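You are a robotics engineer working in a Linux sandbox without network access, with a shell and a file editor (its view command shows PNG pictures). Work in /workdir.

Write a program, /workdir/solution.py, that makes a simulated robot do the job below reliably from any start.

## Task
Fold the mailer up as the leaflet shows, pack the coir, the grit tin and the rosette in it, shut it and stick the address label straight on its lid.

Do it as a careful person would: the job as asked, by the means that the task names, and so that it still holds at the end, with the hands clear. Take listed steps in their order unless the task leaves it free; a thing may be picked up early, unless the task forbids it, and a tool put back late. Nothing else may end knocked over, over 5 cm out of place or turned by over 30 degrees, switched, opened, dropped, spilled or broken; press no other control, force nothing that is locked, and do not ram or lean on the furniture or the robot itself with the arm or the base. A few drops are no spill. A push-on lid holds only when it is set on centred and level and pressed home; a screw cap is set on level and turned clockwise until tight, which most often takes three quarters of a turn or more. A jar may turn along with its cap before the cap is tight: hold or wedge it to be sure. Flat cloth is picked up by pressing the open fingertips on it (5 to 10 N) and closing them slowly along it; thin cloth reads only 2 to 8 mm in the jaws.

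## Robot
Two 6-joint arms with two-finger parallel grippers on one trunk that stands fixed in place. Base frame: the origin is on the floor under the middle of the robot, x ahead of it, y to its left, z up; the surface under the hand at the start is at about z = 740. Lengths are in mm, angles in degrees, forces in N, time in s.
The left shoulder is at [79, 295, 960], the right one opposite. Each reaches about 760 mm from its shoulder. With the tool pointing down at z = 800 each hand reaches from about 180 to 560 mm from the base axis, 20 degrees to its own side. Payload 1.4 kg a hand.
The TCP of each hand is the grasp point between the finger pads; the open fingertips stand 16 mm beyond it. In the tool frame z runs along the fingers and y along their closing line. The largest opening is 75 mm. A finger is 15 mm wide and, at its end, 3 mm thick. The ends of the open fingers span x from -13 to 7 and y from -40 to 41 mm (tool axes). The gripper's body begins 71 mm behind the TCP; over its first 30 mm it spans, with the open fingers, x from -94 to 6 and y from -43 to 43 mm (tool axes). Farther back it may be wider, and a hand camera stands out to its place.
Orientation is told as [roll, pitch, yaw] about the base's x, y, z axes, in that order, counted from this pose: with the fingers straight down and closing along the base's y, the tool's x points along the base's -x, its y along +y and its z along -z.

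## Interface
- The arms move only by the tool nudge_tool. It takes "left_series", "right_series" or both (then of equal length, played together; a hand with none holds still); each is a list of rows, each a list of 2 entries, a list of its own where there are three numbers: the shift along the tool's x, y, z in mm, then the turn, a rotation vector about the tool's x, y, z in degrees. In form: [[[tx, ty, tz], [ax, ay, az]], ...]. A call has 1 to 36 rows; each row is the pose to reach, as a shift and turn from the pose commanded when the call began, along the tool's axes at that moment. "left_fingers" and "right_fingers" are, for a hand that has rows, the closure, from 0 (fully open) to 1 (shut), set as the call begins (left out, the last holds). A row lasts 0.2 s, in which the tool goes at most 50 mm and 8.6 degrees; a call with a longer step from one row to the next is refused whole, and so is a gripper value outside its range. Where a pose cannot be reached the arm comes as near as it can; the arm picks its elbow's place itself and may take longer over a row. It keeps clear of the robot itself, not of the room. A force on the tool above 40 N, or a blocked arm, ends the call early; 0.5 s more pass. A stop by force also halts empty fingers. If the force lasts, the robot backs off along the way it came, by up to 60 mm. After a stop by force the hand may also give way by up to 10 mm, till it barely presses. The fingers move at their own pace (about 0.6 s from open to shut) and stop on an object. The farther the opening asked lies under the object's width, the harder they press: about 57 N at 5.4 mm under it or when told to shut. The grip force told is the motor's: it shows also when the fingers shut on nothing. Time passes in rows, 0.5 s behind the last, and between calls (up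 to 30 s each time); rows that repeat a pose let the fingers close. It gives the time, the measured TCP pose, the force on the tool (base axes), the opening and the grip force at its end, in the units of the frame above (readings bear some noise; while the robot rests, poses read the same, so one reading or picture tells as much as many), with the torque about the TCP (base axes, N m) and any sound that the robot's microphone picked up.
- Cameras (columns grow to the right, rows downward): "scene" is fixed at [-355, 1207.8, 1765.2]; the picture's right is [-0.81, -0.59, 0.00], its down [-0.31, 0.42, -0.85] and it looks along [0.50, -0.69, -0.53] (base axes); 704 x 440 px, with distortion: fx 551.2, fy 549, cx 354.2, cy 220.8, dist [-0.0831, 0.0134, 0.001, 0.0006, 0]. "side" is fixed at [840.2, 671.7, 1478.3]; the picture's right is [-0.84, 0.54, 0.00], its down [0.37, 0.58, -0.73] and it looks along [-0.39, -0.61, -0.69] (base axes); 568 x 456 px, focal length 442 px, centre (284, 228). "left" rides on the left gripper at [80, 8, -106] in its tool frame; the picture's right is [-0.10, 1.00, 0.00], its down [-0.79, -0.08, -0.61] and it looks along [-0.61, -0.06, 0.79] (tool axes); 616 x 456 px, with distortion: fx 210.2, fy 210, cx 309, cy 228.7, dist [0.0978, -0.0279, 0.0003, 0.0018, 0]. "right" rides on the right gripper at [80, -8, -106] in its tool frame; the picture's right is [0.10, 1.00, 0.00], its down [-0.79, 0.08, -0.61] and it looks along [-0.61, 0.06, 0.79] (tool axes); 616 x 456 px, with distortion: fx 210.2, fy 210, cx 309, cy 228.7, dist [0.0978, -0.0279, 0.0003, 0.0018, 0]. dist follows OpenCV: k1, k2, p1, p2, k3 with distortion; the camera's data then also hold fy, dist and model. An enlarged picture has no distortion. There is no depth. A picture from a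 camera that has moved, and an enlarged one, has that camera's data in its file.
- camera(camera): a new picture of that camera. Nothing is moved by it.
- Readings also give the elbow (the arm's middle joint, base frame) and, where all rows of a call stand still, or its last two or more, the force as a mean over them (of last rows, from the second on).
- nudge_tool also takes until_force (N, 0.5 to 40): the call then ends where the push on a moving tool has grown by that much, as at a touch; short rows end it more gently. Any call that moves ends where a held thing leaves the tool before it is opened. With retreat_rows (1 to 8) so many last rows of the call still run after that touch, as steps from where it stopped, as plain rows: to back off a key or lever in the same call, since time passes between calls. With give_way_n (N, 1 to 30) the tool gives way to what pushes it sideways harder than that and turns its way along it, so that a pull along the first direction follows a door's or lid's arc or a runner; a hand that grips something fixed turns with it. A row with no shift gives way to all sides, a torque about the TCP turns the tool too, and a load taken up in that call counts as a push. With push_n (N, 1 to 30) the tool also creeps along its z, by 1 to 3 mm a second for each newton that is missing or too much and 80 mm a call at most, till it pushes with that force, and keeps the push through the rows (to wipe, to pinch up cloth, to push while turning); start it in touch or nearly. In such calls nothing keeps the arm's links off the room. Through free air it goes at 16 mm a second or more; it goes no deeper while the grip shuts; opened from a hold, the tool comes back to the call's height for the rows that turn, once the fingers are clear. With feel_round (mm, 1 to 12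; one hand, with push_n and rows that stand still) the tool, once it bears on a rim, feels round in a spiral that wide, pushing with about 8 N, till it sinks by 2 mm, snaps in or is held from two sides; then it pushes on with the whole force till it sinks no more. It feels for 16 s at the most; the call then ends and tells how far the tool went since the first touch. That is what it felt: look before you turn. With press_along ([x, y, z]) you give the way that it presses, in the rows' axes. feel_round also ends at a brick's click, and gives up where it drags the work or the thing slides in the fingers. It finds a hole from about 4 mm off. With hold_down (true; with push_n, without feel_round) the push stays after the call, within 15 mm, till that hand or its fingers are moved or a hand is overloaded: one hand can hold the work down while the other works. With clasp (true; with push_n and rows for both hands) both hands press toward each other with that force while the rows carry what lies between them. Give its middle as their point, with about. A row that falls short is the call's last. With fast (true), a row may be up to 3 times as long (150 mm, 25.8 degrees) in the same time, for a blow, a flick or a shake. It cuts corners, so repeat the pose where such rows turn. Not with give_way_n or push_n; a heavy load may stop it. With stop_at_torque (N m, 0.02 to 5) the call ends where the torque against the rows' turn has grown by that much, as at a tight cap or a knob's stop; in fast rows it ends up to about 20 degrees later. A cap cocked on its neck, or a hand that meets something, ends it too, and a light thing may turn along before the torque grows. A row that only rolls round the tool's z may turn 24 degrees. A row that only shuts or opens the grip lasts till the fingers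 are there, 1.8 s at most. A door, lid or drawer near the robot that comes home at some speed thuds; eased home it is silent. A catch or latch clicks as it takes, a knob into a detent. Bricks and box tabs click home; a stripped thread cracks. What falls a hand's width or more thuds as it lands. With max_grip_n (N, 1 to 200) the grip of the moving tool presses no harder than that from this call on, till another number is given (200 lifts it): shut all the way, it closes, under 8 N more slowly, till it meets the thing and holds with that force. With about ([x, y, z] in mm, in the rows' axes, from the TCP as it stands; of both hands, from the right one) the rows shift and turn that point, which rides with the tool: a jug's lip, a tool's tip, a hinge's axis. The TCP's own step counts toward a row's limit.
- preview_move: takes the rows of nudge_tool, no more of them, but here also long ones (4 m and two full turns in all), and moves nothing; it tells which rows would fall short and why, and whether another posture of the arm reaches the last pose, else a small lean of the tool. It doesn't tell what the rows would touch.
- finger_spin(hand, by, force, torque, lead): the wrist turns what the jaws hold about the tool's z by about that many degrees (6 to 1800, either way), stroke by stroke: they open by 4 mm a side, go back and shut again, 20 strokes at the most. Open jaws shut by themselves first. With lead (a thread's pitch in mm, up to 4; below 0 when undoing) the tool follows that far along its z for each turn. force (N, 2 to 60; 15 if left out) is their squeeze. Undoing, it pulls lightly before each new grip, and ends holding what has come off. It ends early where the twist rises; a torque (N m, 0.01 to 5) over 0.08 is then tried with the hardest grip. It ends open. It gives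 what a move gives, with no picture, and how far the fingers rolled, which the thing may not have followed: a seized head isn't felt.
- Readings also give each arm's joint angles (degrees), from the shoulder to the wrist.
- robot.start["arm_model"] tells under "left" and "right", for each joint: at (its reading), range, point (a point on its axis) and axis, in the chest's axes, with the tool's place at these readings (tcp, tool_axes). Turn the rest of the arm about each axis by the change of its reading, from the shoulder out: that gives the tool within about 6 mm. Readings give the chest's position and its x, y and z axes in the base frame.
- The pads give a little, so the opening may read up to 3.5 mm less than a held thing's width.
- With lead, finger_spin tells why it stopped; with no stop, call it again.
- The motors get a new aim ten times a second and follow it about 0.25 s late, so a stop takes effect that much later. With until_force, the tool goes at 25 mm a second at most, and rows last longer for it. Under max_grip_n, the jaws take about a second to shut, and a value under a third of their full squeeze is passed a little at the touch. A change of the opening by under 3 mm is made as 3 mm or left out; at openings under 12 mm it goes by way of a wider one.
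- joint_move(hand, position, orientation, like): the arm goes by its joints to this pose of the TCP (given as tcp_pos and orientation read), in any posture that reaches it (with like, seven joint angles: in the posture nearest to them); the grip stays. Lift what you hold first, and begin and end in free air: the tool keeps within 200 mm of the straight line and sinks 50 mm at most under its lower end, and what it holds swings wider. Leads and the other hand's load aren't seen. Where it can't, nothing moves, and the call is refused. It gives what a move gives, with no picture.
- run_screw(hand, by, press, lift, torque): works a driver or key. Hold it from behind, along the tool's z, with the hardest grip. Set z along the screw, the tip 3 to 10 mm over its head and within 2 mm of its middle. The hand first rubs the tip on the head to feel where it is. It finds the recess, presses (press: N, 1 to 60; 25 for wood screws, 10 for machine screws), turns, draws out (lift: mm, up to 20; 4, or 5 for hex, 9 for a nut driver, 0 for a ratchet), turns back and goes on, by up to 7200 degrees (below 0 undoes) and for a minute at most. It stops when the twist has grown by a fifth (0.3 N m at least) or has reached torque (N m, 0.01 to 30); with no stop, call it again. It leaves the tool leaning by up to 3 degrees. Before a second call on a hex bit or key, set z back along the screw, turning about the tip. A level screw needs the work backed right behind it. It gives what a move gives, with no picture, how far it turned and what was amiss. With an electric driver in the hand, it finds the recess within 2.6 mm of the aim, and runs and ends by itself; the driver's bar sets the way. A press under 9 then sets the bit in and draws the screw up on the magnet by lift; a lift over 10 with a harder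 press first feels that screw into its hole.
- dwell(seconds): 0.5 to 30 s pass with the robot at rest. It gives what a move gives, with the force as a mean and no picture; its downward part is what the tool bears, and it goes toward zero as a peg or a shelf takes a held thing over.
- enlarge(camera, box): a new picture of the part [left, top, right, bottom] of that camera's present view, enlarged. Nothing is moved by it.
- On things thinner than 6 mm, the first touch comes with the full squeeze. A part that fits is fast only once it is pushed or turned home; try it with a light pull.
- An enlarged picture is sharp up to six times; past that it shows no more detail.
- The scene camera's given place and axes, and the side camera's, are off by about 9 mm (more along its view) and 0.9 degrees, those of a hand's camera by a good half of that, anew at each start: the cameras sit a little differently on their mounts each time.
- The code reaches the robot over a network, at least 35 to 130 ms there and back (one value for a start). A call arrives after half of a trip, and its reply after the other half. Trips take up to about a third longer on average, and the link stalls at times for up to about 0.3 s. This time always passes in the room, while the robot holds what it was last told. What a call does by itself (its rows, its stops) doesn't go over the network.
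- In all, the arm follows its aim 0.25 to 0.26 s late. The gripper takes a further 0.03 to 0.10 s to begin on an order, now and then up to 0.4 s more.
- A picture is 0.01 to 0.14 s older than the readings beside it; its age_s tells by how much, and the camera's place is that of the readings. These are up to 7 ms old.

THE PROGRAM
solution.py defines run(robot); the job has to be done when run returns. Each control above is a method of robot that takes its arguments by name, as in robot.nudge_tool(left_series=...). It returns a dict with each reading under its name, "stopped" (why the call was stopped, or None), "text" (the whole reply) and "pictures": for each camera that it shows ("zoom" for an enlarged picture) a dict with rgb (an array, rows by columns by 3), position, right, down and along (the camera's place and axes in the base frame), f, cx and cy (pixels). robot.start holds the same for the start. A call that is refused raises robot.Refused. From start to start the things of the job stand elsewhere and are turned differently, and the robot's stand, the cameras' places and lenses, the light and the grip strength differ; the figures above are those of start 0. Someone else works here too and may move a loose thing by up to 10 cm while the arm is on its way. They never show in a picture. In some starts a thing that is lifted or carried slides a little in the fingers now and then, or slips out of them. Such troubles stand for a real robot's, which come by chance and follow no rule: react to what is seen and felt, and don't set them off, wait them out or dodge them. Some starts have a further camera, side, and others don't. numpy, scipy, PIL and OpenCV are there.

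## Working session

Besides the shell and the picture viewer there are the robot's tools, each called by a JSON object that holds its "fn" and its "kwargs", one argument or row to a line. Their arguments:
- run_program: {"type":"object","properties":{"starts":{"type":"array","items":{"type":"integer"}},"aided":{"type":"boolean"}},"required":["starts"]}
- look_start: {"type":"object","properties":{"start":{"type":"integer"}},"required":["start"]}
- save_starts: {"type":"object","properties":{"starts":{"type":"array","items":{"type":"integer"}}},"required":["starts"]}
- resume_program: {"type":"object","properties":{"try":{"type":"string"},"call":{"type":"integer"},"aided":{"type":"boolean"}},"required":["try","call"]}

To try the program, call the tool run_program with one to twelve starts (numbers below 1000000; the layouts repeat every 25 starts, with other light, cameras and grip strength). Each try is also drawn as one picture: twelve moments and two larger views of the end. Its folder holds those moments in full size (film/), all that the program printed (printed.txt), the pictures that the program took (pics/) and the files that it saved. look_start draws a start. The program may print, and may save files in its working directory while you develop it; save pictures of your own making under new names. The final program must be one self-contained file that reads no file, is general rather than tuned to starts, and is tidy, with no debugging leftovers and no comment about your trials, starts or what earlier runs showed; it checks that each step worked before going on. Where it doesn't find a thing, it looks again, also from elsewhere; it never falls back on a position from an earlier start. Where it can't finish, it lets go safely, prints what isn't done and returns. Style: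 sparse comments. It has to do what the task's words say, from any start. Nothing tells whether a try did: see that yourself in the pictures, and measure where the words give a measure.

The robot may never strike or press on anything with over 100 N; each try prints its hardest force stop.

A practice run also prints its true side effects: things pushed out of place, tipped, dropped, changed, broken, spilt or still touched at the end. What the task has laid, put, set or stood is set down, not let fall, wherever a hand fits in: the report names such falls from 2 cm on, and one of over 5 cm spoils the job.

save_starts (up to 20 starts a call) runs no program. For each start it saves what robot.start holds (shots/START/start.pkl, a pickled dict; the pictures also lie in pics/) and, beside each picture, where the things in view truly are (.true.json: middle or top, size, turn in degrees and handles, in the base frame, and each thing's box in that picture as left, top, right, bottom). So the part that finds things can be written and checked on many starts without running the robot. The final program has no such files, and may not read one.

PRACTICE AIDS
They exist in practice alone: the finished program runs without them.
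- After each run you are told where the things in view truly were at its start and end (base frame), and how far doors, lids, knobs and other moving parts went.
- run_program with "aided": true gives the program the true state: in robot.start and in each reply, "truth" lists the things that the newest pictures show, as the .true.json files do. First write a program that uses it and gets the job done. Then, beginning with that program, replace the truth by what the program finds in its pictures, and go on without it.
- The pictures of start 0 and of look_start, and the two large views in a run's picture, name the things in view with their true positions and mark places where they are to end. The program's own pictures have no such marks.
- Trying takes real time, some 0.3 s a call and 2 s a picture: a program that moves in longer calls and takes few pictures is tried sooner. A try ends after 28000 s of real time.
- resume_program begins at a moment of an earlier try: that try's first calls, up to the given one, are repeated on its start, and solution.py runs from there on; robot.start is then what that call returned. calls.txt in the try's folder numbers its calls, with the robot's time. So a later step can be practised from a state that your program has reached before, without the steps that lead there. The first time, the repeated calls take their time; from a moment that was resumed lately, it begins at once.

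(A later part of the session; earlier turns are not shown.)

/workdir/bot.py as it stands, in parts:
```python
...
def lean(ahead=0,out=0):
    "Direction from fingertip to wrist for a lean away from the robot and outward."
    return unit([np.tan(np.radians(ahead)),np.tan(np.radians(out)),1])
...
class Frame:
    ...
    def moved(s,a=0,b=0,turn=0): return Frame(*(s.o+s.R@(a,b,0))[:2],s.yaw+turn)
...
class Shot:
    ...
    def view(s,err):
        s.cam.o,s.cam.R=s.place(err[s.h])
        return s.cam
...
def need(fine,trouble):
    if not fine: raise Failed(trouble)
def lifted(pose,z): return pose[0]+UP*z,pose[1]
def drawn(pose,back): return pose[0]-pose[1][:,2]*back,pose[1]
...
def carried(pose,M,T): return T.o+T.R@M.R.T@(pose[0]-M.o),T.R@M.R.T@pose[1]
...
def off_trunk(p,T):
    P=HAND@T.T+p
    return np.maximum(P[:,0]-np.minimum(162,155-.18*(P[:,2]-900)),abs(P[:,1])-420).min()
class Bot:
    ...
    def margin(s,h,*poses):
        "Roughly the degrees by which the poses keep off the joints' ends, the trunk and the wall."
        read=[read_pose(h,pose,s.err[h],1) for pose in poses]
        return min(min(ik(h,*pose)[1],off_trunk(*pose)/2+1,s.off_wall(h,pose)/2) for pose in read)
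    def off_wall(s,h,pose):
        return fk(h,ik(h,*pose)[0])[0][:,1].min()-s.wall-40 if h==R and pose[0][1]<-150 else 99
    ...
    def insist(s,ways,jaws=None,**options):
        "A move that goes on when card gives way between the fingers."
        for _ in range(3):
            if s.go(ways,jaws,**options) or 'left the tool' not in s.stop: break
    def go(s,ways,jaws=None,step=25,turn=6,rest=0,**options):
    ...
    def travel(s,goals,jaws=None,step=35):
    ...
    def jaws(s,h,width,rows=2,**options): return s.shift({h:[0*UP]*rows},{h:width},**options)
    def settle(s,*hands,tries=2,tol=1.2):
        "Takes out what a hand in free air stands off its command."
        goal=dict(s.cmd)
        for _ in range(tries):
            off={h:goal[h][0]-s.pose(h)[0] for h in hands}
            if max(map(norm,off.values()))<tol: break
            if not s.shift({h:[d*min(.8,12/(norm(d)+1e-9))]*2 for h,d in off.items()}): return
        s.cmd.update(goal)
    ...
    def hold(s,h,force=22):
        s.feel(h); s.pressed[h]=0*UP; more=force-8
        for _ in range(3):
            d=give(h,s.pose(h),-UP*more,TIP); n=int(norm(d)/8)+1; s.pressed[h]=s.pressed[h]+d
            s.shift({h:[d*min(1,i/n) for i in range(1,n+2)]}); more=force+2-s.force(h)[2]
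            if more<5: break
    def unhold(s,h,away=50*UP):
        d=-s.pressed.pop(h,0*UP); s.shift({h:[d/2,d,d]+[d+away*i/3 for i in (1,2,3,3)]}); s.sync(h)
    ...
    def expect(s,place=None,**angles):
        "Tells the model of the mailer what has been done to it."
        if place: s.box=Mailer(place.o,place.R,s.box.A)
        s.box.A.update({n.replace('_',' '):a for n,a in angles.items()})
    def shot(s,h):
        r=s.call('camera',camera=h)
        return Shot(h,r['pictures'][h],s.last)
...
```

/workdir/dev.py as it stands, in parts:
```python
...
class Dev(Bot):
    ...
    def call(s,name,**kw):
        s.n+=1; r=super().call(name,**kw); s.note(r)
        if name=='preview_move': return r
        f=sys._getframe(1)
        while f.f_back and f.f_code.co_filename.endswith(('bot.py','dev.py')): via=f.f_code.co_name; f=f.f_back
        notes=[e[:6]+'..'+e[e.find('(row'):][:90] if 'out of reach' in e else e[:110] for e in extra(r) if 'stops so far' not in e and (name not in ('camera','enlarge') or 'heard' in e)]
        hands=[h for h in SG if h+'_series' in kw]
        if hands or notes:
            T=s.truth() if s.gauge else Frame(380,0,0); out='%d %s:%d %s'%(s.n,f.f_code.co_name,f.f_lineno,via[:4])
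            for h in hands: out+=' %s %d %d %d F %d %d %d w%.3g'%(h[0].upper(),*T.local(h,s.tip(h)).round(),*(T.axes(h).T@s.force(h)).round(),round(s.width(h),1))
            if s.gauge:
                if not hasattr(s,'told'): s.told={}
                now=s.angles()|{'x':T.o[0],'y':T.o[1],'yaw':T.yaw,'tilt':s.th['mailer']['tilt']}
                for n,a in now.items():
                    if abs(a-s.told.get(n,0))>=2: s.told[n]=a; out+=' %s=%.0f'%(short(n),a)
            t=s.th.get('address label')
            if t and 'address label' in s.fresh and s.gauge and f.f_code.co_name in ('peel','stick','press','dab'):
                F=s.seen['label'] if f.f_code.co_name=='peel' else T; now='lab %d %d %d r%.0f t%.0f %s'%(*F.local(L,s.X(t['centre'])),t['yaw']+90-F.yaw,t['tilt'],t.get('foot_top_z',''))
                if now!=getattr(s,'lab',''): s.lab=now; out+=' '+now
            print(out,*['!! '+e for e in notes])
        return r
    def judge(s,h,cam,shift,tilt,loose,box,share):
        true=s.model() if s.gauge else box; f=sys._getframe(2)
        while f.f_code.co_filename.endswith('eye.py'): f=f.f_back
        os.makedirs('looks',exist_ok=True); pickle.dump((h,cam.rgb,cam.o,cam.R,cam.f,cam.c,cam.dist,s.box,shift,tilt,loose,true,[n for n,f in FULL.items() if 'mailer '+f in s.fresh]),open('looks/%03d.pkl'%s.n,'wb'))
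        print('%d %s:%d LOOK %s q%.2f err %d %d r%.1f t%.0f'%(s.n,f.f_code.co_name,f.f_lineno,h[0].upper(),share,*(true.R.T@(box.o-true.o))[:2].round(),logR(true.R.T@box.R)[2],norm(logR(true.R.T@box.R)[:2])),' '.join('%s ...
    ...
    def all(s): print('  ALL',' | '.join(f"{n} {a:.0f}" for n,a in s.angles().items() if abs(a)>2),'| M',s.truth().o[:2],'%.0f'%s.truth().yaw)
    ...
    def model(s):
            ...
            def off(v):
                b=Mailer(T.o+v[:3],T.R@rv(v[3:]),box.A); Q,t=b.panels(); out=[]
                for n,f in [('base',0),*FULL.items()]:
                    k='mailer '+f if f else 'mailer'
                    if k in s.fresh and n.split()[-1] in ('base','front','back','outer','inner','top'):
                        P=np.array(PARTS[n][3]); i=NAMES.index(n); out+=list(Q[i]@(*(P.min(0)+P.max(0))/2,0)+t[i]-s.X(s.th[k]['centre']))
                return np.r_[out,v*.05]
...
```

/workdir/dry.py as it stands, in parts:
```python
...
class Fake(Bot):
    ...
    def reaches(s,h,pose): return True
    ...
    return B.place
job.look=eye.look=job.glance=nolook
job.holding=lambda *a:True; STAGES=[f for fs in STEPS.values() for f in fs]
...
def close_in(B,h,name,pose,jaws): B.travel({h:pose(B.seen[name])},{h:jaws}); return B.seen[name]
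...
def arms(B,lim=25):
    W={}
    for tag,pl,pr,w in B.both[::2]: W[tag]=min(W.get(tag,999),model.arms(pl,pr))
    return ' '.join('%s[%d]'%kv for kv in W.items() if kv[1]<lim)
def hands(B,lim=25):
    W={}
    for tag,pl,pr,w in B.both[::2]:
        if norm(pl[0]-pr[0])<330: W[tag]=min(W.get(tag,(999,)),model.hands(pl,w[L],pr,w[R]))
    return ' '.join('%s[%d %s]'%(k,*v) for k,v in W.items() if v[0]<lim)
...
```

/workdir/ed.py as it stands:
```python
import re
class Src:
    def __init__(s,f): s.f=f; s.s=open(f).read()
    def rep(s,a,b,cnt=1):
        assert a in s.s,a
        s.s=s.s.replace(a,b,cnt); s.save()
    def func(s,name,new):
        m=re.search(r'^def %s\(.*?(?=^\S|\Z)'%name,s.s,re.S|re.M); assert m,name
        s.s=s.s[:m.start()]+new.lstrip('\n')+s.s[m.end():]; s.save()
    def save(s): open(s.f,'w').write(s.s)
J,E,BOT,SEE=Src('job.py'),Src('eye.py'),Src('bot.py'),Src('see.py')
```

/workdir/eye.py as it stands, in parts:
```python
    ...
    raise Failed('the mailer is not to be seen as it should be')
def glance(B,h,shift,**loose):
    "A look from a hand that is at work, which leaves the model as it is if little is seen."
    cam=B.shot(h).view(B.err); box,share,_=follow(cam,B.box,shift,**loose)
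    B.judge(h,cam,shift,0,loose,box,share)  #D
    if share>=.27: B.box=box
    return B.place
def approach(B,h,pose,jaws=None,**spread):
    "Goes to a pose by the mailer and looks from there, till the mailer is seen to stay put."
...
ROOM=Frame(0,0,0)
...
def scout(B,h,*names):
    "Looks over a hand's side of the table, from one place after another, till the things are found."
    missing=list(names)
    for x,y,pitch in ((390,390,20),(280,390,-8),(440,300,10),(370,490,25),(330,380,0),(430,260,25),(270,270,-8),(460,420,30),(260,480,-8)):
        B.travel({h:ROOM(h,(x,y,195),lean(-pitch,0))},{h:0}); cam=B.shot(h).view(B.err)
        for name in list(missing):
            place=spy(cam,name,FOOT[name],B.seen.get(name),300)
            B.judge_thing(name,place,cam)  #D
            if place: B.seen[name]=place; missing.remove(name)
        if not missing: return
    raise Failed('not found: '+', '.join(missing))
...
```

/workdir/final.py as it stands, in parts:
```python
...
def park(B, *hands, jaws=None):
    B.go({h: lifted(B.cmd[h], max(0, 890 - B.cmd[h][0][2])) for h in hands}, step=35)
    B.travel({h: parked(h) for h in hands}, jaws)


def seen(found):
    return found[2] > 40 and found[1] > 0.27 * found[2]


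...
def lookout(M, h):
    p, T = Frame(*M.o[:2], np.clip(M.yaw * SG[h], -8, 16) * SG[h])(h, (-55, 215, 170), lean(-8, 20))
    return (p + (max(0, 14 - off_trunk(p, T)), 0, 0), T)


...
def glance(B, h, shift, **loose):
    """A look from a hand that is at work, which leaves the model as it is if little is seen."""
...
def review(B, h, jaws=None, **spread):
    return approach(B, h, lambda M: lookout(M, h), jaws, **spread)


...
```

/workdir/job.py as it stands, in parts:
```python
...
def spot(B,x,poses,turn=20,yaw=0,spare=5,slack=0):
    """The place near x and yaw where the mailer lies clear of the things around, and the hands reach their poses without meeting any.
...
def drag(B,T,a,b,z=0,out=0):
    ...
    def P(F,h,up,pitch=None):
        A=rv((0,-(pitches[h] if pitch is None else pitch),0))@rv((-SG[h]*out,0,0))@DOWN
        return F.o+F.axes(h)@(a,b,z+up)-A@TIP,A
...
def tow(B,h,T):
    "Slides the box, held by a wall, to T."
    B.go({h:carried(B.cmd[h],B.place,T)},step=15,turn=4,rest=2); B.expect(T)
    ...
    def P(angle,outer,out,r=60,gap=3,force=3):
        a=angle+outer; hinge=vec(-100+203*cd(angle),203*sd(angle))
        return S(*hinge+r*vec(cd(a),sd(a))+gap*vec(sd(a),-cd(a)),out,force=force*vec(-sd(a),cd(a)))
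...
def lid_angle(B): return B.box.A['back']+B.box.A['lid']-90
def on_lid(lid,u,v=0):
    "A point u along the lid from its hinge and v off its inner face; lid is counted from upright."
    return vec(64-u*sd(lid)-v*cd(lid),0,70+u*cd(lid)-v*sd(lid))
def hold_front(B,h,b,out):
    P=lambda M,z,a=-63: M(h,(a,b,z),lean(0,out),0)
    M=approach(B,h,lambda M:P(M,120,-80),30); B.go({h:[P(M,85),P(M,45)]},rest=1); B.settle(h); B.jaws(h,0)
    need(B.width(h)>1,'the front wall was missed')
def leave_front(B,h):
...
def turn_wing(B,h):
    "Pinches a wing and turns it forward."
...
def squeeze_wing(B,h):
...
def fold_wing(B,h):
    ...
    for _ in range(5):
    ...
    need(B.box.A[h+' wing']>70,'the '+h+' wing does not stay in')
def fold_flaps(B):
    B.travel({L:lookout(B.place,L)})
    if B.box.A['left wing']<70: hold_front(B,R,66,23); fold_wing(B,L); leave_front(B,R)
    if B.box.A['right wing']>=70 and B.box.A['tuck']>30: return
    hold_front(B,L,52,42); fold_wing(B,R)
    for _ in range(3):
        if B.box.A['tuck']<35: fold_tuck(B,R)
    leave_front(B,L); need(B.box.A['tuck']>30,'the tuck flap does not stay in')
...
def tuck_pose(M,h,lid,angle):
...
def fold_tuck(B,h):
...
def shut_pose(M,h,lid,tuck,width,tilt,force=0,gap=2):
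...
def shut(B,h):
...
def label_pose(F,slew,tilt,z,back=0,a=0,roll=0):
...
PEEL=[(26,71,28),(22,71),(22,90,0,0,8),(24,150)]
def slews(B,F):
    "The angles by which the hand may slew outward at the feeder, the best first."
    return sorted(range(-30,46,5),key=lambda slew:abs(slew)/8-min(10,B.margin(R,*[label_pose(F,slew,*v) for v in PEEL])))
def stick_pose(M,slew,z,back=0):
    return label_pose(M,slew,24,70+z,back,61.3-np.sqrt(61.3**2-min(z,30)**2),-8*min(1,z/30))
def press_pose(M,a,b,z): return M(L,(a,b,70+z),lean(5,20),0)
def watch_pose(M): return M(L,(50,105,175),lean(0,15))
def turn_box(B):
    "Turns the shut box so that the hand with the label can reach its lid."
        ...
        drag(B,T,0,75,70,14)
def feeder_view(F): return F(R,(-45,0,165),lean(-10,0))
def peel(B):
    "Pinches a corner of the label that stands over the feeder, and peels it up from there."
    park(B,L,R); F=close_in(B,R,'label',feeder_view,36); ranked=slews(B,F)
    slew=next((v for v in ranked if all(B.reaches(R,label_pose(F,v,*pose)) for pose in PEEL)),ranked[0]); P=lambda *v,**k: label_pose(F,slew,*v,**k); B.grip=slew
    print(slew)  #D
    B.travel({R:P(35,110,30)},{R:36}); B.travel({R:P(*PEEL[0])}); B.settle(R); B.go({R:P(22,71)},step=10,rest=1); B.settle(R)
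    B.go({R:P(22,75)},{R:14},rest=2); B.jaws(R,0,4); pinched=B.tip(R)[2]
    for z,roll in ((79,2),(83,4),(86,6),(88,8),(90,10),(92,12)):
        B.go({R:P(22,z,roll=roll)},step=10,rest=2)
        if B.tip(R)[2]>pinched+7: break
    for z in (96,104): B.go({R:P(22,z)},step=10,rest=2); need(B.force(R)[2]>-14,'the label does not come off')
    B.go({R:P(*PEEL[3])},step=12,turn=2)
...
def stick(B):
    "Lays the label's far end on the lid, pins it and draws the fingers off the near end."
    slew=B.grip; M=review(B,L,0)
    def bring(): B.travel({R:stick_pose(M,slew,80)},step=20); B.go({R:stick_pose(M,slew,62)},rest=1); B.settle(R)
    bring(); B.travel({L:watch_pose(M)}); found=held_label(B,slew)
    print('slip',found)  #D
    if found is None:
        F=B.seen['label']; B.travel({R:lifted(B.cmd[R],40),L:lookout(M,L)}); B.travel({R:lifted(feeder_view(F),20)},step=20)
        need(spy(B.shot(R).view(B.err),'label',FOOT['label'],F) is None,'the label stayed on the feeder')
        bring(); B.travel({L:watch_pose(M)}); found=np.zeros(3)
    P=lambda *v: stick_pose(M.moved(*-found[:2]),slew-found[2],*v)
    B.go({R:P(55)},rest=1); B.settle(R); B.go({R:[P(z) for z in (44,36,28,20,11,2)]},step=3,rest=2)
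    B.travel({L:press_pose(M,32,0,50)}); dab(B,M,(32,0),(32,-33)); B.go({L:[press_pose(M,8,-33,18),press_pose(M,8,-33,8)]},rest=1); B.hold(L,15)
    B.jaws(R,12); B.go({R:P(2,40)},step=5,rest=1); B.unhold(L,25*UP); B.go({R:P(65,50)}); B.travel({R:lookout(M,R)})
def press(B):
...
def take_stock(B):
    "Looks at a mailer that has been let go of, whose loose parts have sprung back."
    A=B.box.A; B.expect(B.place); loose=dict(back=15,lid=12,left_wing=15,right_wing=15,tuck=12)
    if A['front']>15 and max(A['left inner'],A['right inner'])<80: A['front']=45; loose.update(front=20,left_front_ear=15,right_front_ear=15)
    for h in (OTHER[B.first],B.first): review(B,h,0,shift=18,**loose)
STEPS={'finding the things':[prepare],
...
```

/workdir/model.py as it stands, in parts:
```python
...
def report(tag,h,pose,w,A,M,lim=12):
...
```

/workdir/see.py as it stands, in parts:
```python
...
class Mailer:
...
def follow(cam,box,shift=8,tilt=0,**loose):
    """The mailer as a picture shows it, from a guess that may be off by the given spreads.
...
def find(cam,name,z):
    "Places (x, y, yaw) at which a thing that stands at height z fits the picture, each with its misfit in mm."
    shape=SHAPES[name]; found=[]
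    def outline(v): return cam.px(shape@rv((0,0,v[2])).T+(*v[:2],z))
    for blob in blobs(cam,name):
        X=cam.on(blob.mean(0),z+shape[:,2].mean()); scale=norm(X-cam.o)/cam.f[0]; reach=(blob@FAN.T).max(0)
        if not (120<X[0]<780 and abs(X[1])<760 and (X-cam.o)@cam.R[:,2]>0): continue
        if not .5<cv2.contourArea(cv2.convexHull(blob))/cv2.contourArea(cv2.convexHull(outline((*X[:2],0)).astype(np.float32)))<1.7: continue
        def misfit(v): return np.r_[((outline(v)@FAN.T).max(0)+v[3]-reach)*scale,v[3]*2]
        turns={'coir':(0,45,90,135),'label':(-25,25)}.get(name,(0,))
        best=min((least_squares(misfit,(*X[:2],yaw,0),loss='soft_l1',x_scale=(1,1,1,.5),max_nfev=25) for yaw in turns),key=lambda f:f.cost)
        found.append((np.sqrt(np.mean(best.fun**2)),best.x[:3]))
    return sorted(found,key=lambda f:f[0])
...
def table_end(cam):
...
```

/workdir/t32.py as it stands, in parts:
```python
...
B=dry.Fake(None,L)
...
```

```bash
cd /workdir && python3 - <<'E'
from ed import *
J.func('stick_pose','''def stick_pose(M,slew,z,back=0):
    "The label's corner z over the lid. A hand that slews far is rolled up, to keep its lower finger off the lid."
    roll=np.interp(z,(0,30),(.4*max(0,slew-15),-8))
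    return label_pose(M,slew,24,70+z-22*sd(max(0,roll)),back,61.3-np.sqrt(61.3**2-min(z,30)**2),roll)
''')
J.rep("    B.jaws(R,12); B.go({R:P(2,40)},step=5,rest=1)","    B.jaws(R,12); B.hold(L,15); B.go({R:P(2,40)},step=5,rest=1)")
E
cat > t37.py <<'E'
from dry import *
np.set_printoptions(precision=0,suppress=True,linewidth=200)
def m(f,x,y,yaw,lid=-13,**A):
    M=Frame(x,y,yaw); B=Fake(Mailer(M.o,M.R),L); B.expect(front=90,back=90,lid=lid,**A); B.cmd={h:lookout(B.place,h) for h in SG}; f(B)
    return min(min(ik(h,*p)[1],off_trunk(*p)/2+1) for tag,h,p,w,box in B.rows if not tag.startswith('approach') or 'front' in f.__name__)
def frontR(B): hold_front(B,R,66,23)
def frontL(B): hold_front(B,L,52,42)
def turnL(B): turn_wing(B,L)
def sqL(B): B.expect(left_wing=48,lid=-8); squeeze_wing(B,L)
def turnR(B): turn_wing(B,R)
def sqR(B): B.expect(right_wing=48,lid=-8); squeeze_wing(B,R)
def tuck(B): fold_tuck(B,R)
def sh(B): B.expect(lid=-3,tuck=48); shut(B,L)
fs=[frontR,turnL,sqL,frontL,turnR,sqR,tuck,sh]
print([f.__name__ for f in fs])
for y,yaw in ((10,0),(10,-6),(10,6),(40,0),(-20,0)):
  for x in (345,360,375,390,405,420):
    print(x,y,yaw,' '.join('%4d'%m(f,x,y,yaw) for f in fs))
  print()
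E
python3 t37.py
```

```text
['frontR', 'turnL', 'sqL', 'frontL', 'turnR', 'sqR', 'tuck', 'sh']
345 10 0   17   11   10   14   11   17   11  -19
360 10 0   24   18   10   22   18   16   14  -11
375 10 0   32   16    8   29   20   15   11   -4
390 10 0   38   14    6   37   18   13    7    3
405 10 0   37   12    4   37   16   10    0   10
420 10 0   36    9    1   36   13    7   -5    6

345 10 -6    6   10    0   27    2    8    8  -22
360 10 -6   13    8   -3   35    7   14   14  -14
375 10 -6   20    5   -5   34   15   21   19   -7
390 10 -6   28    1   -9   34   22   21   16    0
405 10 -6   35   -2  -13   33   28   21   11    7
420 10 -6   40   -8  -20   32   26   21    5    5

345 10 6   29    2    8    3   14    4   10  -17
360 10 6   35    7   14   10   11    2    6  -10
375 10 6   35   15   21   17    9    0    0   -2
390 10 6   34   22   21   25    5   -3   -9    4
405 10 6   33   24   20   33    1   -7   -8   11
420 10 6   32   22   18   40   -4  -13  -13    6

345 40 0   17   11    1   14   11   20   11  -19
360 40 0   24   12    1   22   19   21   15  -11
375 40 0   32   10    0   29   26   21   10   -4
390 40 0   39    8   -2   35   24   21    4    3
405 40 0   39    6   -4   35   21   20   -3   10
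420 40 0   38    2   -7   34   18   18   -7   12

345 -20 0   17   11   20   14   11    7   11  -19
360 -20 0   24   19   20   22   16    7   13  -11
375 -20 0   32   22   18   30   14    5   10   -4
390 -20 0   35   20   16   37   12    3    6    3
405 -20 0   35   18   14   39   10    1    1    3
420 -20 0   34   15   11   38    7   -1   -8   -5
```

```bash
cd /workdir && for s in 57 72 54; do echo "#### $s"; W=170 ./sg 179_start$s shut_box turn_box | sed 's/!! hardest.*//' | head -24; done; grep -h "fold_tuck:43[89]" runs/179_start{50,54,56,57,72}/log.txt | cut -c1-150
```

```text
#### 57
== shut_box /505 t=898
506 approach:72 trav L -59 215 169 F -5 -1 -2 w30.4
507 shut:446 LOOK L q0.55 err 3 3 r0.7 t0 lid=2/2? tuck=38/38? Rtop=87/80 Rinn=92/99
508 shut:448 trav L 61 16 289 F -8 7 -5 w74.9
509 shut:448 go L 74 16 259 F -1 0 3 w74.9
510 shut:448 sett L 79 12 258 F -9 8 -4 w74.9
511 shut:448 sett L 79 13 257 F 3 -3 3 w74.9
512 shut:449 go L 11 15 191 F -2 1 5 w74.9 lid=26 tuck=72
513 shut:450 insi L 11 16 188 F -8 5 0 w64 tuck=75 x=429 y=7
514 shut:450 insi L 5 17 181 F -10 6 0 w53.9 tuck=79 x=443 yaw=-2
515 shut:450 insi L -1 17 170 F -11 6 0 w43 tuck=89 x=447
516 shut:450 insi L -10 18 160 F -12 4 4 w37.8 lid=35
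517 shut:450 insi L -31 18 143 F 0 0 1 w34.3 lid=50 tuck=69 Lwin=88 Rwin=88 x=454 yaw=-4 !! row 3 (left hand): the held thing left the tool
518 shut:450 insi L -32 18 144 F -6 3 0 w33.9 tuck=65
519 shut:451 LOOK L q0.19 err -50 1 r1.7 t0 lid=19/50 tuck=136/64 Rtop=87/80
520 shut:452 insi L -47 18 131 F 6 -4 3 w33.9 lid=59 tuck=58 x=460
521 shut:452 insi L -57 19 116 F 5 -5 1 w33.6 lid=66
522 shut:452 insi L -65 18 102 F 4 -4 -1 w33.6 lid=72 tuck=55
523 shut:452 insi L -69 17 92 F 0 0 3 w33.9 lid=76
524 shut:452 insi L -72 18 81 F 0 1 4 w33.6 lid=80 x=465
525 shut:453 LOOK L q0.15 err -37 4 r-0.8 t0 lid=76/80 tuck=133/54
526 shut:455 trav R -34 42 147 F -6 4 0 w0
527 shut:455 trav R -24 39 151 F -9 6 -2 w0
528 shut:455 go R -53 46 83 F 7 -3 0 w0 lid=86 tuck=48
#### 72
== shut_box /503 t=868
504 approach:72 trav L -58 213 171 F -6 0 -2 w30.4
505 shut:446 LOOK L q0.61 err -1 0 r0.0 t0 lid=2/1? tuck=42/42? Linn=91/98
506 shut:448 trav L 60 11 287 F 2 -1 2 w75
507 shut:448 go L 73 11 259 F -1 0 3 w75
508 shut:448 sett L 75 11 257 F 0 0 3 w75
509 shut:448 sett L 77 9 258 F -10 7 -5 w75
510 shut:449 go L 7 13 190 F -2 1 4 w75 lid=28 tuck=70
511 shut:450 insi L 9 14 187 F -7 5 2 w64 lid=25 tuck=77 x=430 y=2 yaw=-1
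512 shut:450 insi L 7 14 181 F -9 5 1 w54.1 tuck=84 x=441 y=-1
513 shut:450 insi L 0 14 171 F -3 -1 6 w43.2 lid=27 tuck=89 x=445
514 shut:450 insi L -18 14 156 F 1 -3 3 w37.8 lid=40 tuck=84 Lwin=88 Rwin=88 x=448 yaw=-3 !! row 3 (left hand): the held thing left the tool
515 shut:450 insi L -24 15 155 F 5 -4 3 w37.8 lid=43 tuck=73 x=462 y=2 yaw=-6
516 shut:450 insi L -37 14 142 F 0 0 -1 w33.8 lid=52 tuck=62 x=466
517 shut:451 LOOK L q0.21 err -53 -1 r-0.1 t0 lid=22/52 tuck=140/62 Linn=92/98
518 shut:452 insi L -51 16 131 F 6 -4 2 w33.8 lid=59 tuck=56 x=470 y=-1
519 shut:452 insi L -62 15 116 F 5 -5 0 w33.8 lid=66
520 shut:452 insi L -67 14 102 F 4 -4 0 w33.8 lid=72
521 shut:452 insi L -72 13 94 F -1 0 3 w33.8 lid=74 x=473
522 shut:452 insi L -77 13 81 F 0 0 4 w33.8 lid=79 x=476 y=-3
523 shut:453 LOOK L q0.17 err -58 6 r3.4 t0 lid=63/79 tuck=135/56
524 shut:455 trav R -44 47 147 F -7 5 0 w0
525 shut:455 trav R -33 41 149 F -7 5 -2 w0
526 shut:455 go R -62 49 85 F 7 -4 1 w0 lid=85 tuck=49 Rinn=95
#### 54
== shut_box /391 t=706
392 approach:72 trav L -51 213 170 F -2 0 0 w30.5
393 shut:446 LOOK L q0.48 err 0 0 r-0.6 t0 lid=-6/-5? tuck=47/50? Ltop=87/81 Linn=92/98 Rtop=88/76
394 shut:448 trav L 75 9 289 F 1 2 1 w74.7
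395 shut:448 go L 90 8 258 F -3 2 1 w74.7
396 shut:448 sett L 91 9 258 F -2 1 1 w74.7
397 shut:449 go L 9 13 189 F -5 5 1 w74.7 lid=24 tuck=78
398 shut:450 insi L 15 14 189 F -9 7 -1 w63.7 lid=20 tuck=83 x=423 y=8
399 shut:450 insi L 23 14 182 F -9 7 0 w53.7 lid=15 tuck=98
400 shut:450 insi L 22 14 170 F -10 6 0 w42.8 tuck=114
401 shut:450 insi L 13 14 156 F -8 6 2 w37.1 lid=22 tuck=123
402 shut:450 insi L 7 14 145 F 6 -6 8 w32.6 lid=30 tuck=135 Rwin=86
403 shut:451 LOOK L q0.41 err 0 0 r0.2 t0 lid=28/30 tuck=132/135 Ltop=87/81 Linn=92/98 Rtop=88/76
404 shut:452 insi L -5 15 131 F 3 -5 5 w32.5 lid=41 tuck=138 Lwin=88
405 shut:452 insi L -16 15 116 F 2 -4 3 w32.5 lid=52 Rwin=88 x=430 y=5
406 shut:452 insi L -23 14 102 F 2 -4 1 w32.5 lid=61
407 shut:452 insi L -27 15 94 F 0 1 5 w32.5 lid=66
408 shut:452 insi L -29 15 83 F -1 0 5 w32.6 lid=73 x=433
409 shut:453 LOOK L q0.40 err -2 0 r-0.7 t0 lid=72/73 tuck=135/137 Ltop=87/81 Linn=92/98
410 shut:455 trav R 29 45 153 F -9 4 -2 w0
411 shut:455 go R 3 47 89 F 4 0 7 w0 lid=77 tuck=134
412 shut:455 insi L -75 10 116 F 3 -6 -3 w35.2 tuck=100 x=438 y=7 yaw=0
413 shut:456 go R 1 47 72 F -6 4 17 w0 lid=91 tuck=89
414 shut:456 hold R 1 47 73 F -6 5 11 w0
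411 fold_tuck:438 go R 48 36 215 F 1 -4 -4 w1.9 lid=-3 tuck=51 x=415 y=12 yaw=1
412 fold_tuck:439 jaws R 48 36 214 F 0 -1 0 w30.1 lid=-5
413 fold_tuck:439 leav R 6 71 255 F 3 -4 1 w30.1
415 fold_tuck:439 LOOK R q0.51 err -1 0 r-0.0 t0 lid=-5/-5 tuck=48/50?
384 fold_tuck:438 go R 47 41 215 F 1 -4 0 w2 lid=-4 tuck=52 x=416 y=12 yaw=2
385 fold_tuck:439 jaws R 47 39 213 F 3 -4 -2 w30 tuck=50
386 fold_tuck:439 leav R 4 77 254 F 5 -4 0 w30
388 fold_tuck:439 LOOK R q0.54 err -1 -1 r-0.4 t0 lid=-6/-5? tuck=50/50? Ltop=87/81 Linn=92/98
421 fold_tuck:439 jaws R 95 42 222 F -9 4 -3 w30 lid=-18 yaw=0
422 fold_tuck:439 leav R 103 81 275 F -3 0 -3 w30
425 fold_tuck:439 LOOK R q0.52 err 1 -4 r-1.1 t0 lid=-14/-18? tuck=-1/-2? Ltop=87/77 Linn=91/102 Rinn=92/98
432 fold_tuck:438 go R 42 42 220 F 2 -4 1 w2.1 lid=-2 tuck=48 x=422 tilt=2
433 fold_tuck:439 jaws R 43 39 219 F 3 -3 -3 w30 lid=-4 x=419 tilt=0
434 fold_tuck:439 leav R 1 73 261 F 5 -5 0 w30 y=17
437 fold_tuck:439 LOOK R q0.54 err -1 1 r-0.2 t0 lid=-5/-4 tuck=46/48? Ltop=87/77 Linn=91/102
432 fold_tuck:439 jaws R 83 47 217 F -4 2 0 w30.1 lid=-15
433 fold_tuck:439 leav R 102 79 269 F -12 2 -6 w30.1 !! right ..(row 3: joint 4 at its end (1 is at the shoulder); short by 6.0 mm and 0.0 degrees)
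436 fold_tuck:439 LOOK R q0.47 err 2 0 r0.8 t0 lid=-14/-15? tuck=-1/-1? Rinn=92/100
472 fold_tuck:439 jaws R 77 44 215 F -7 2 -1 w30.1 lid=-14
473 fold_tuck:439 leav R 86 76 261 F -2 -1 -3 w30.1 !! right ..(row 3: joint 4 at its end (1 is at the shoulder); short by 13.0 mm and 0.0 degrees)
476 fold_tuck:439 LOOK R q0.48 err 0 1 r0.7 t0 lid=-15/-13 tuck=-1/-1?
484 fold_tuck:439 jaws R 72 45 214 F -7 2 -2 w30.1
485 fold_tuck:439 leav R 87 63 249 F 7 -2 0 w30.1 !! right ..(row 3: joint 4 at its end (1 is at the shoulder); short by 24.0 mm and 0.0 degrees)
488 fold_tuck:439 LOOK R q0.50 err 0 2 r1.1 t0 lid=-14/-13 tuck=-1/-1?
497 fold_tuck:438 go R 32 42 213 F 3 -4 -5 w2.1 lid=5 tuck=38 x=415 y=14 tilt=2 !! the left forearm leant on something, up to 6 N
498 fold_tuck:439 jaws R 29 34 212 F 1 -1 -4 w30.1 lid=2 x=413 yaw=-0 tilt=0
499 fold_tuck:439 leav R -8 71 259 F 3 -4 1 w30.1
502 fold_tuck:439 LOOK R q0.44 err -1 1 r1.2 t0 lid=0/2 tuck=41/38?
483 fold_tuck:439 jaws R 130 66 245 F 3 14 18 w28.6
484 fold_tuck:439 leav R 99 70 275 F -7 6 8 w29.8 tuck=2 !! right ..(row 3: joint 4 at its end (1 is at the shoulder); short by 24.0 mm and 0.0 degree
487 fold_tuck:439 LOOK R q0.51 err -2 0 r0.2 t0 lid=-7/-6 tuck=2/2? Linn=91/98
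495 fold_tuck:438 go R 28 35 213 F 2 -1 -1 w2.2 front=87 lid=13 tuck=36 x=425 y=-2 tilt=3 !! the left forearm leant on something, up to 11 N
496 fold_tuck:439 jaws R 29 33 213 F 1 -1 -4 w30.2 front=89 lid=2 tuck=42 x=418 y=4 tilt=1 !! the left forearm leant on something, up to 9 N
497 fold_tuck:439 leav R -10 71 259 F 3 -4 0 w30.2
500 fold_tuck:439 LOOK R q0.49 err -1 1 r0.5 t1 lid=0/2 tuck=43/42? Linn=91/98
```

```bash
cd /workdir && grep -h "shut:[0-9]* LOOK" runs/17[4-9]_*/log.txt | awk '{print $2,$5}' | sort | awk '{a[$1]=a[$1]" "$2} END {for (k in a) print k,a[k]}' | sort; cat > t38.py <<'E'
from dry import *
np.set_printoptions(precision=0,suppress=True,linewidth=200)
for x,y,yaw in ((415,12,1),(415,-2,0),(378,20,-5),(378,20,0),(385,30,-5),(385,10,-8),(390,20,-4)):
  M=Frame(x,y,yaw); row=[]
  for b,out in ((52,42),(66,42),(66,50),(75,45)):
    pl=M(L,(-63,b,45),lean(0,out),0); ps=[tuck_pose(M,R,*v) for v in ((-8,50),(-12,76),(-30,80),(-10,62),(10,60))]+[drawn(tuck_pose(M,R,-5,48),70)]
    row.append('m%.0f '%ik(L,*pl)[1]+' '.join('%d/%d'%(model.arms(pl,p),model.hands(pl,0,p,0)[0]) for p in ps))
  print(x,y,yaw,' | '.join(row),' R',[round(min(ik(R,*p)[1],off_trunk(*p)/2+1)) for p in ps])
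print(model.hands(pl,0,ps[1],0))
for b,out in ((52,42),(66,42),(66,50),(75,45)):
  for z in (85,45):
    model.report('%d %d %d'%(b,out,z),L,M(L,(-63,b,z),lean(0,out),0),30,{'front':90,'back':90,'lid':-8,'wingL':85,'wingR':0,'fe':90,'be':90,'outer':90,'top':90,'inner':90},M)
E
python3 t38.py
```

```text
shut:394  q0.43 q0.50 q0.52 q0.52 q0.56
shut:405  q0.20 q0.35 q0.35 q0.40 q0.50 q0.53
shut:415  q0.49 q0.57
shut:420  q0.43 q0.48
shut:422  q0.42 q0.51
shut:427  q0.47 q0.50
shut:446  q0.48 q0.48 q0.50 q0.51 q0.52 q0.53 q0.55 q0.55 q0.56 q0.57 q0.58 q0.61
shut:451  q0.19 q0.21 q0.39 q0.41 q0.41 q0.43 q0.43 q0.46 q0.46 q0.46 q0.47
shut:453  q0.15 q0.17 q0.35 q0.39 q0.39 q0.40 q0.40 q0.43 q0.44 q0.46 q0.49
shut:458  q0.22 q0.26 q0.39 q0.42 q0.45 q0.48 q0.49 q0.50 q0.51 q0.51 q0.54 q0.55 q0.57
415 12 1 m48 93/68 65/23 62/15 84/52 90/57 151/124 | m46 108/81 77/34 75/28 98/63 101/67 164/136 | m43 134/102 93/45 90/43 114/74 116/79 189/157 | m44 129/99 91/45 89/41 111/73 114/78 181/153  R [51, 32, 23, 45, 39, 49]
415 -2 0 m50 93/68 65/23 62/15 83/52 90/57 150/124 | m48 108/81 77/34 75/28 98/63 101/67 165/136 | m43 134/102 93/45 90/43 114/74 116/79 189/157 | m46 128/99 91/45 89/41 111/73 114/78 182/153  R [50, 31, 22, 43, 37, 47]
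378 20 -5 m42 99/68 65/23 62/15 87/52 90/57 147/124 | m42 114/81 77/34 75/28 98/63 101/67 159/136 | m39 134/102 93/45 90/43 114/74 116/79 182/157 | m41 132/99 91/45 89/41 111/73 114/78 175/153  R [49, 26, 21, 38, 19, 34]
378 20 0 m39 93/68 65/23 62/15 83/52 90/57 151/124 | m38 108/81 77/34 75/28 98/63 101/67 165/136 | m34 134/102 93/45 90/43 114/74 116/79 189/157 | m36 129/99 91/45 89/41 111/73 114/78 181/153  R [49, 28, 21, 40, 21, 38]
385 30 -5 m44 101/68 65/23 62/15 87/52 90/57 145/124 | m43 117/81 77/34 75/28 98/63 101/67 157/136 | m40 134/102 93/45 90/43 114/74 116/79 181/157 | m42 132/99 91/45 89/41 111/73 114/78 174/153  R [52, 30, 23, 42, 23, 38]
385 10 -8 m47 101/68 65/23 62/15 87/52 90/57 145/124 | m47 117/81 77/34 75/28 98/63 101/67 157/136 | m40 134/102 93/45 90/43 114/74 116/79 180/157 | m44 132/99 91/45 89/41 111/73 114/78 174/153  R [49, 29, 21, 41, 22, 36]
390 20 -4 m45 98/68 65/23 62/15 87/52 90/57 147/124 | m44 114/81 77/34 75/28 98/63 101/67 159/136 | m40 134/102 93/45 90/43 114/74 116/79 183/157 | m43 132/99 91/45 89/41 111/73 114/78 176/153  R [51, 32, 22, 43, 26, 41]
(45, 'root+/body')
52 42 85 m48 [ 26  14 127  20  52 -61] z81 x310 b0 
52 42 45 m45 [ 26  21 130  10  52 -61] z41 x293 b200 innerL/fin+ 8 topL/fin+ 8
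66 42 85 m47 [ 24  14 128  22  51 -64] z81 x311 b0 
66 42 45 m44 [ 24  20 131  12  51 -64] z41 x294 b214 topL/fin+ -2 innerL/fin+ -2 feL/fin+ 3 outerL/fin+ 3 innerL/tip+ 6 feL/tip+ 7 outerL/tip+ 10 topL/tip+ 12
66 50 85 m40 [ 20  15 131  17  42 -67] z80 x311 b0 
66 50 45 m40 [ 20  22 134   7  42 -67] z40 x294 b238 innerL/fin+ -7 topL/fin+ -7 outerL/fin+ -3 feL/fin+ -3 innerL/tip+ 4 feL/tip+ 6 outerL/tip+ 9 topL/tip+ 12
75 45 85 m45 [ 20  14 129  21  47 -67] z81 x312 b0 
75 45 45 m43 [ 20  20 132  11  47 -67] z41 x295 b245 topL/fin+ -7 outerL/fin+ -6 innerL/fin+ -6 feL/fin+ -5 innerL/tip+ -2 feL/tip+ 1 outerL/tip+ 3 topL/tip+ 5
```

```bash
cd /workdir && python3 - <<'E'
from ed import *
J.func('fold_flaps','''def bring(B,h,T):
    "Tows the box to T while the other hand watches."
    for _ in range(3):
        if off(B.place,T)<12: return
        tow(B,h,T); review(B,OTHER[h],shift=12)
def fold_flaps(B):
    "One hand holds the front wall and keeps the box where the other hand reaches the flaps."
    if lid_angle(B)>82: return
    need(lid_angle(B)<35,'the lid is stuck half shut'); B.travel({L:lookout(B.place,L)})
    if B.box.A['left wing']<70: hold_front(B,R,66,23); bring(B,R,Frame(378,5,5)); fold_wing(B,L); leave_front(B,R)
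    hold_front(B,L,56,45); bring(B,L,Frame(380,20,-5)); fold_wing(B,R)
    for _ in range(4):
        if B.box.A['tuck']<44 or lid_angle(B)>-1: fold_tuck(B,R)
    bring(B,L,Frame(404,14,2)); leave_front(B,L); need(B.box.A['tuck']>30,'the tuck flap does not stay in')
''')
J.func('shut','''def pinch_tuck(B,h):
    "Tips the lid forward and pinches the tuck flap toward it; the lid is kept upright, or the box would slide."
    M=review(B,h,lid=6,tuck=8); lid=lid_angle(B); tuck=B.box.A['tuck']; P=lambda *v: shut_pose(M,h,*v)
    start=P(lid,tuck,75,28,0,18); B.travel({h:drawn(start,35)},{h:75}); B.go({h:start},rest=1); B.settle(h)
    B.go({h:[P(lid+4,tuck,75,26),P(max(17,lid+6),tuck+10,75,20,1),P(max(15,lid),77,75,16,2)]},step=8,rest=1)
    for v in [(7,89,66,11,2),(3,103,56,7,2),(5,119,44,3,1.5)]: B.insist({h:P(*v)},{h:v[2]},step=8,rest=1)
    B.expect(lid=100-B.box.A['back'],tuck=114)
    need(glance(B,h,10,lid=6,tuck=12) and B.box.A['tuck']>97,'the tuck flap does not bend in'); M=B.place
    for v in [(14,132,37,0,1),(22,140,34,0)]: B.insist({h:P(*v)},{h:v[2]},step=8,rest=1)
    B.expect(lid=114-B.box.A['back'],tuck=135)
    need(glance(B,h,10,lid=6,tuck=12) and B.box.A['tuck']>112,'the tuck flap sprang out')
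def shut(B,h):
    "One hand leads the pinched tuck flap in; the other presses the lid home."
    o=OTHER[h]; pinch_tuck(B,h); M=B.place
    for lid,tilt in ((34,12),(46,24),(56,33),(64,40),(72,47)): B.insist({h:shut_pose(M,h,lid,140,34,tilt)},step=8,rest=1)
    B.expect(lid=160-B.box.A['back']); glance(B,h,10,lid=6,tuck=12); M=B.place
    Q=lambda lid,gap: M(o,on_lid(lid,55,-gap)+(0,45,0),lean(-3,25),0)
    B.travel({o:Q(72,70)},{o:0}); B.go({o:Q(72,2)},step=10,rest=1); B.insist({h:drawn(B.cmd[h],55)},step=8,rest=1)
    B.go({o:[Q(lid,-3) for lid in (80,86,92)]},step=5,rest=1); B.hold(o,15)
    B.go({h:lifted(carried(B.cmd[h],M,M.moved(0,SG[h]*60)),25)}); B.travel({h:lookout(M,h)}); B.unhold(o,70*UP)
    B.expect(lid=85,tuck=90,left_wing=90,right_wing=90); review(B,o,shift=15,lid=14,tuck=8)
''')
E.func('glance','''def glance(B,h,shift,**loose):
    "A look from a hand that is at work; tells whether the mailer was seen about as expected."
    cam=B.shot(h).view(B.err); box,share,_=follow(cam,B.box,shift,**loose)
    B.judge(h,cam,shift,0,loose,box,share)  #D
    if share>=.25: B.box=box
    return share>=.25
''')
J.rep("    for h in (OTHER[B.first],B.first): review(B,h,0,shift=18,**loose)","    if A['tuck']>70 and lid_angle(B)<82: A['lid']-=lid_angle(B)/3; A['tuck']=58; loose.update(lid=18,tuck=22)\n    for h in (OTHER[B.first],B.first): review(B,h,0,shift=18,**loose)")
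J.func('turn_box','''def feeder_view(F): return F(R,(-35,0,165),lean(-10,0))
def choose_slew(B):
    "Looks at the label from close by, and picks the angle by which the hand slews outward to take it."
    park(B,L,R); F=close_in(B,R,'label',feeder_view,0); ranked=slews(B,F)
    B.slew=next((v for v in ranked if all(B.reaches(R,label_pose(F,v,*pose)) for pose in PEEL)),ranked[0])
    print(B.slew,ranked[:4],'wall',B.wall,F.o,F.yaw)  #D
def label_spot(B):
    holds=lambda M:[stick_pose(M.moved(turn=turn),B.slew,*v) for v in ((70,),(2,),(2,40)) for turn in (-8,0)]
    return spot(B,410,lambda M:[(R,pose) for pose in holds(M)]+[(L,press_pose(M,32,-33,10)),(L,watch_pose(M))],52,slack=20)
def turn_box(B):
    "Turns the shut box so that the hand with the label can reach its lid."
    choose_slew(B)
    for _ in range(2):
        if off(B.place,label_spot(B))<10: return
        for _ in range(3):
            T=label_spot(B)
            print(T.o,T.yaw,T.cost)  #D
            if off(B.place,T)<10: break
            drag(B,T,0,75,70,14)
        choose_slew(B)
''')
J.rep('''def feeder_view(F): return F(R,(-45,0,165),lean(-10,0))\n''','')
J.rep('''    park(B,L,R); F=close_in(B,R,'label',feeder_view,36); ranked=slews(B,F)
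    slew=next((v for v in ranked if all(B.reaches(R,label_pose(F,v,*pose)) for pose in PEEL)),ranked[0]); P=lambda *v,**k: label_pose(F,slew,*v,**k); B.grip=slew
    print(slew)  #D
''','''    F=B.seen['label']; P=lambda *v,**k: label_pose(F,B.slew,*v,**k)
''')
J.rep("slew=B.grip;","slew=B.slew;")
J.func('slews','''def slews(B,F):
    "The angles by which the hand may slew outward at the feeder, the best first."
    def cost(slew):
        poses=[label_pose(F,slew,*v) for v in PEEL]
        return abs(slew)/8-min(10,B.margin(R,*poses))+max(0,10-B.off_wall(R,poses[0]))
    return sorted(range(-40,46,5),key=cost)
''')
J.rep("def bring(): B.travel({R:stick_pose","def offer(): B.travel({R:stick_pose")
J.rep("    bring(); B.travel({L:watch_pose(M)}); found=held","    offer(); B.travel({L:watch_pose(M)}); found=held")
J.rep("        bring(); B.travel({L:watch_pose(M)}); found=np","        offer(); B.travel({L:watch_pose(M)}); found=np")
E.rep("        B.travel({h:ROOM(h,(x,y,195),lean(-pitch,0))},{h:0}); cam=B.shot(h).view(B.err)\n","        B.travel({h:ROOM(h,(x,min(y,-B.wall-110) if h==R else y,195),lean(-pitch,0))},{h:0}); cam=B.shot(h).view(B.err)\n        if h==R and B.wall<-850: B.wall=table_end(cam)\n")
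SEE.rep("turns={'coir':(0,45,90,135),'label':(-25,25)}","turns={'coir':(0,45,90,135),'label':(-60,-20,20,60)}")
E
sed -i 's/job.look=eye.look=job.glance=nolook/job.look=eye.look=nolook; job.glance=lambda *a,**k:True/' dry.py; sed -i 's/s.grip,/s.slew,/; s/^SABOTAGE=.*/SABOTAGE=()/' dev.py; sed -i "s/def sh(B): .*/def sh(B): B.expect(lid=-4,tuck=48); shut(B,L)/; s/for y,yaw in .*/for y,yaw in ((14,2),(0,-2),(25,5)):/; s/for x in (345.*/for x in (385,395,404,412,420,430):/" t37.py; python3 t37.py; python3 t32.py | sed 's/.*chosen//' | tr '\n' ' '; grep -n "B.things" *.py | grep -v "^t[0-9]\|final\|keep" | cut -c1-120; cat t9.py
```

```text
['frontR', 'turnL', 'sqL', 'frontL', 'turnR', 'sqR', 'tuck', 'sh']
385 14 2   37   18   10   30   16    9    5    2
395 14 2   36   17    9   36   14    7    0    7
404 14 2   36   15    8   38   12    6   -6   11
412 14 2   36   14    7   38   10    4   -6    8
420 14 2   35   12    6   37    8    2   -7    5
430 14 2   35   10    4   37    5    0  -11    1

385 0 -2   33   13    5   37   21   15   12    0
395 0 -2   38   11    3   37   19   14    9    4
404 0 -2   38    9    1   37   18   13    6    7
412 0 -2   37    8    0   36   17   11    2    4
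420 0 -2   37    6   -1   36   15   10   -5    0
430 0 -2   36    3   -4   35   13    9   -5   -5

385 25 5   36   21   14   24   11    4   -4    2
395 25 5   35   20   13   29    9    2   -7    7
404 25 5   35   19   12   34    7    0   -7   12
412 25 5   34   18   11   38    4   -1  -10   11
420 25 5   34   17   10   39    2   -4  -13    8
430 25 5   33   15    9   38   -2   -8  -17    5

 [-10, 45, -15]  [0, -5, 5]  [10, 15, 20]  [0, -5, 5]  [0, 5, -5]  [20, 25, 30]  [30, 35, 40]  [45, 40, -20]  [5, 10, 15]  [20, 25, 15]  [5, 0, 10]  [30, 15, 10]  [0, -5, 5]  [0, -5, 5]  [0, 5, 10]  [30, 25, 35]  [0, -5, 5]  [45, 40, 35]  [-10, -15, -20]  [45, -15, 40]  [-5, -10, 0]  [5, 10, 15]  [40, 45, 35]  [25, 30, 35]  [0, -5, 5] dry.py:42:    B=Fake(Mailer((380,place[0],740),rv(UP*place[1])),first); B.things=things
job.py:5:    d=np.array([abs((P-F.o)@F.R)-size for F,size in B.things])
job.py:552:    scout(B,L,*GOODS); scout(B,R,'label'); B.things=obstacles(B)
job_bak.py:5:    d=np.array([abs((P-F.o)@F.R)-size for F,size in B.things])
job_bak.py:388:    scout(B,L,*GOODS); scout(B,R,'label'); B.things=obstacles(B)
from dry import *
import t1,dev,time,sys
spots=[]; real=job.spot
f=lambda M:'%.0f,%.0f,%.0f'%(*M.o[:2],M.yaw)
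for n in (map(int,sys.argv[1:]) if sys.argv[1:] else range(25)):
    th=t1.things(n); m=th['mailer']; t=time.time()
    B=Fake(Mailer((*m['centre'][:2],740),rv(UP*(m['yaw']+90))),L,th); B.things=obstacles(B); job.print=lambda *a:None; out=[]
    for st in STAGES[1:]: st(B); out.append(f(B.place))
    print(n,B.first[0],' '.join(o for i,o in enumerate(out) if i==0 or o!=out[i-1]),'|',worst(B,1),'|',arms(B,12),'|',room_gaps(B,th,6))
```

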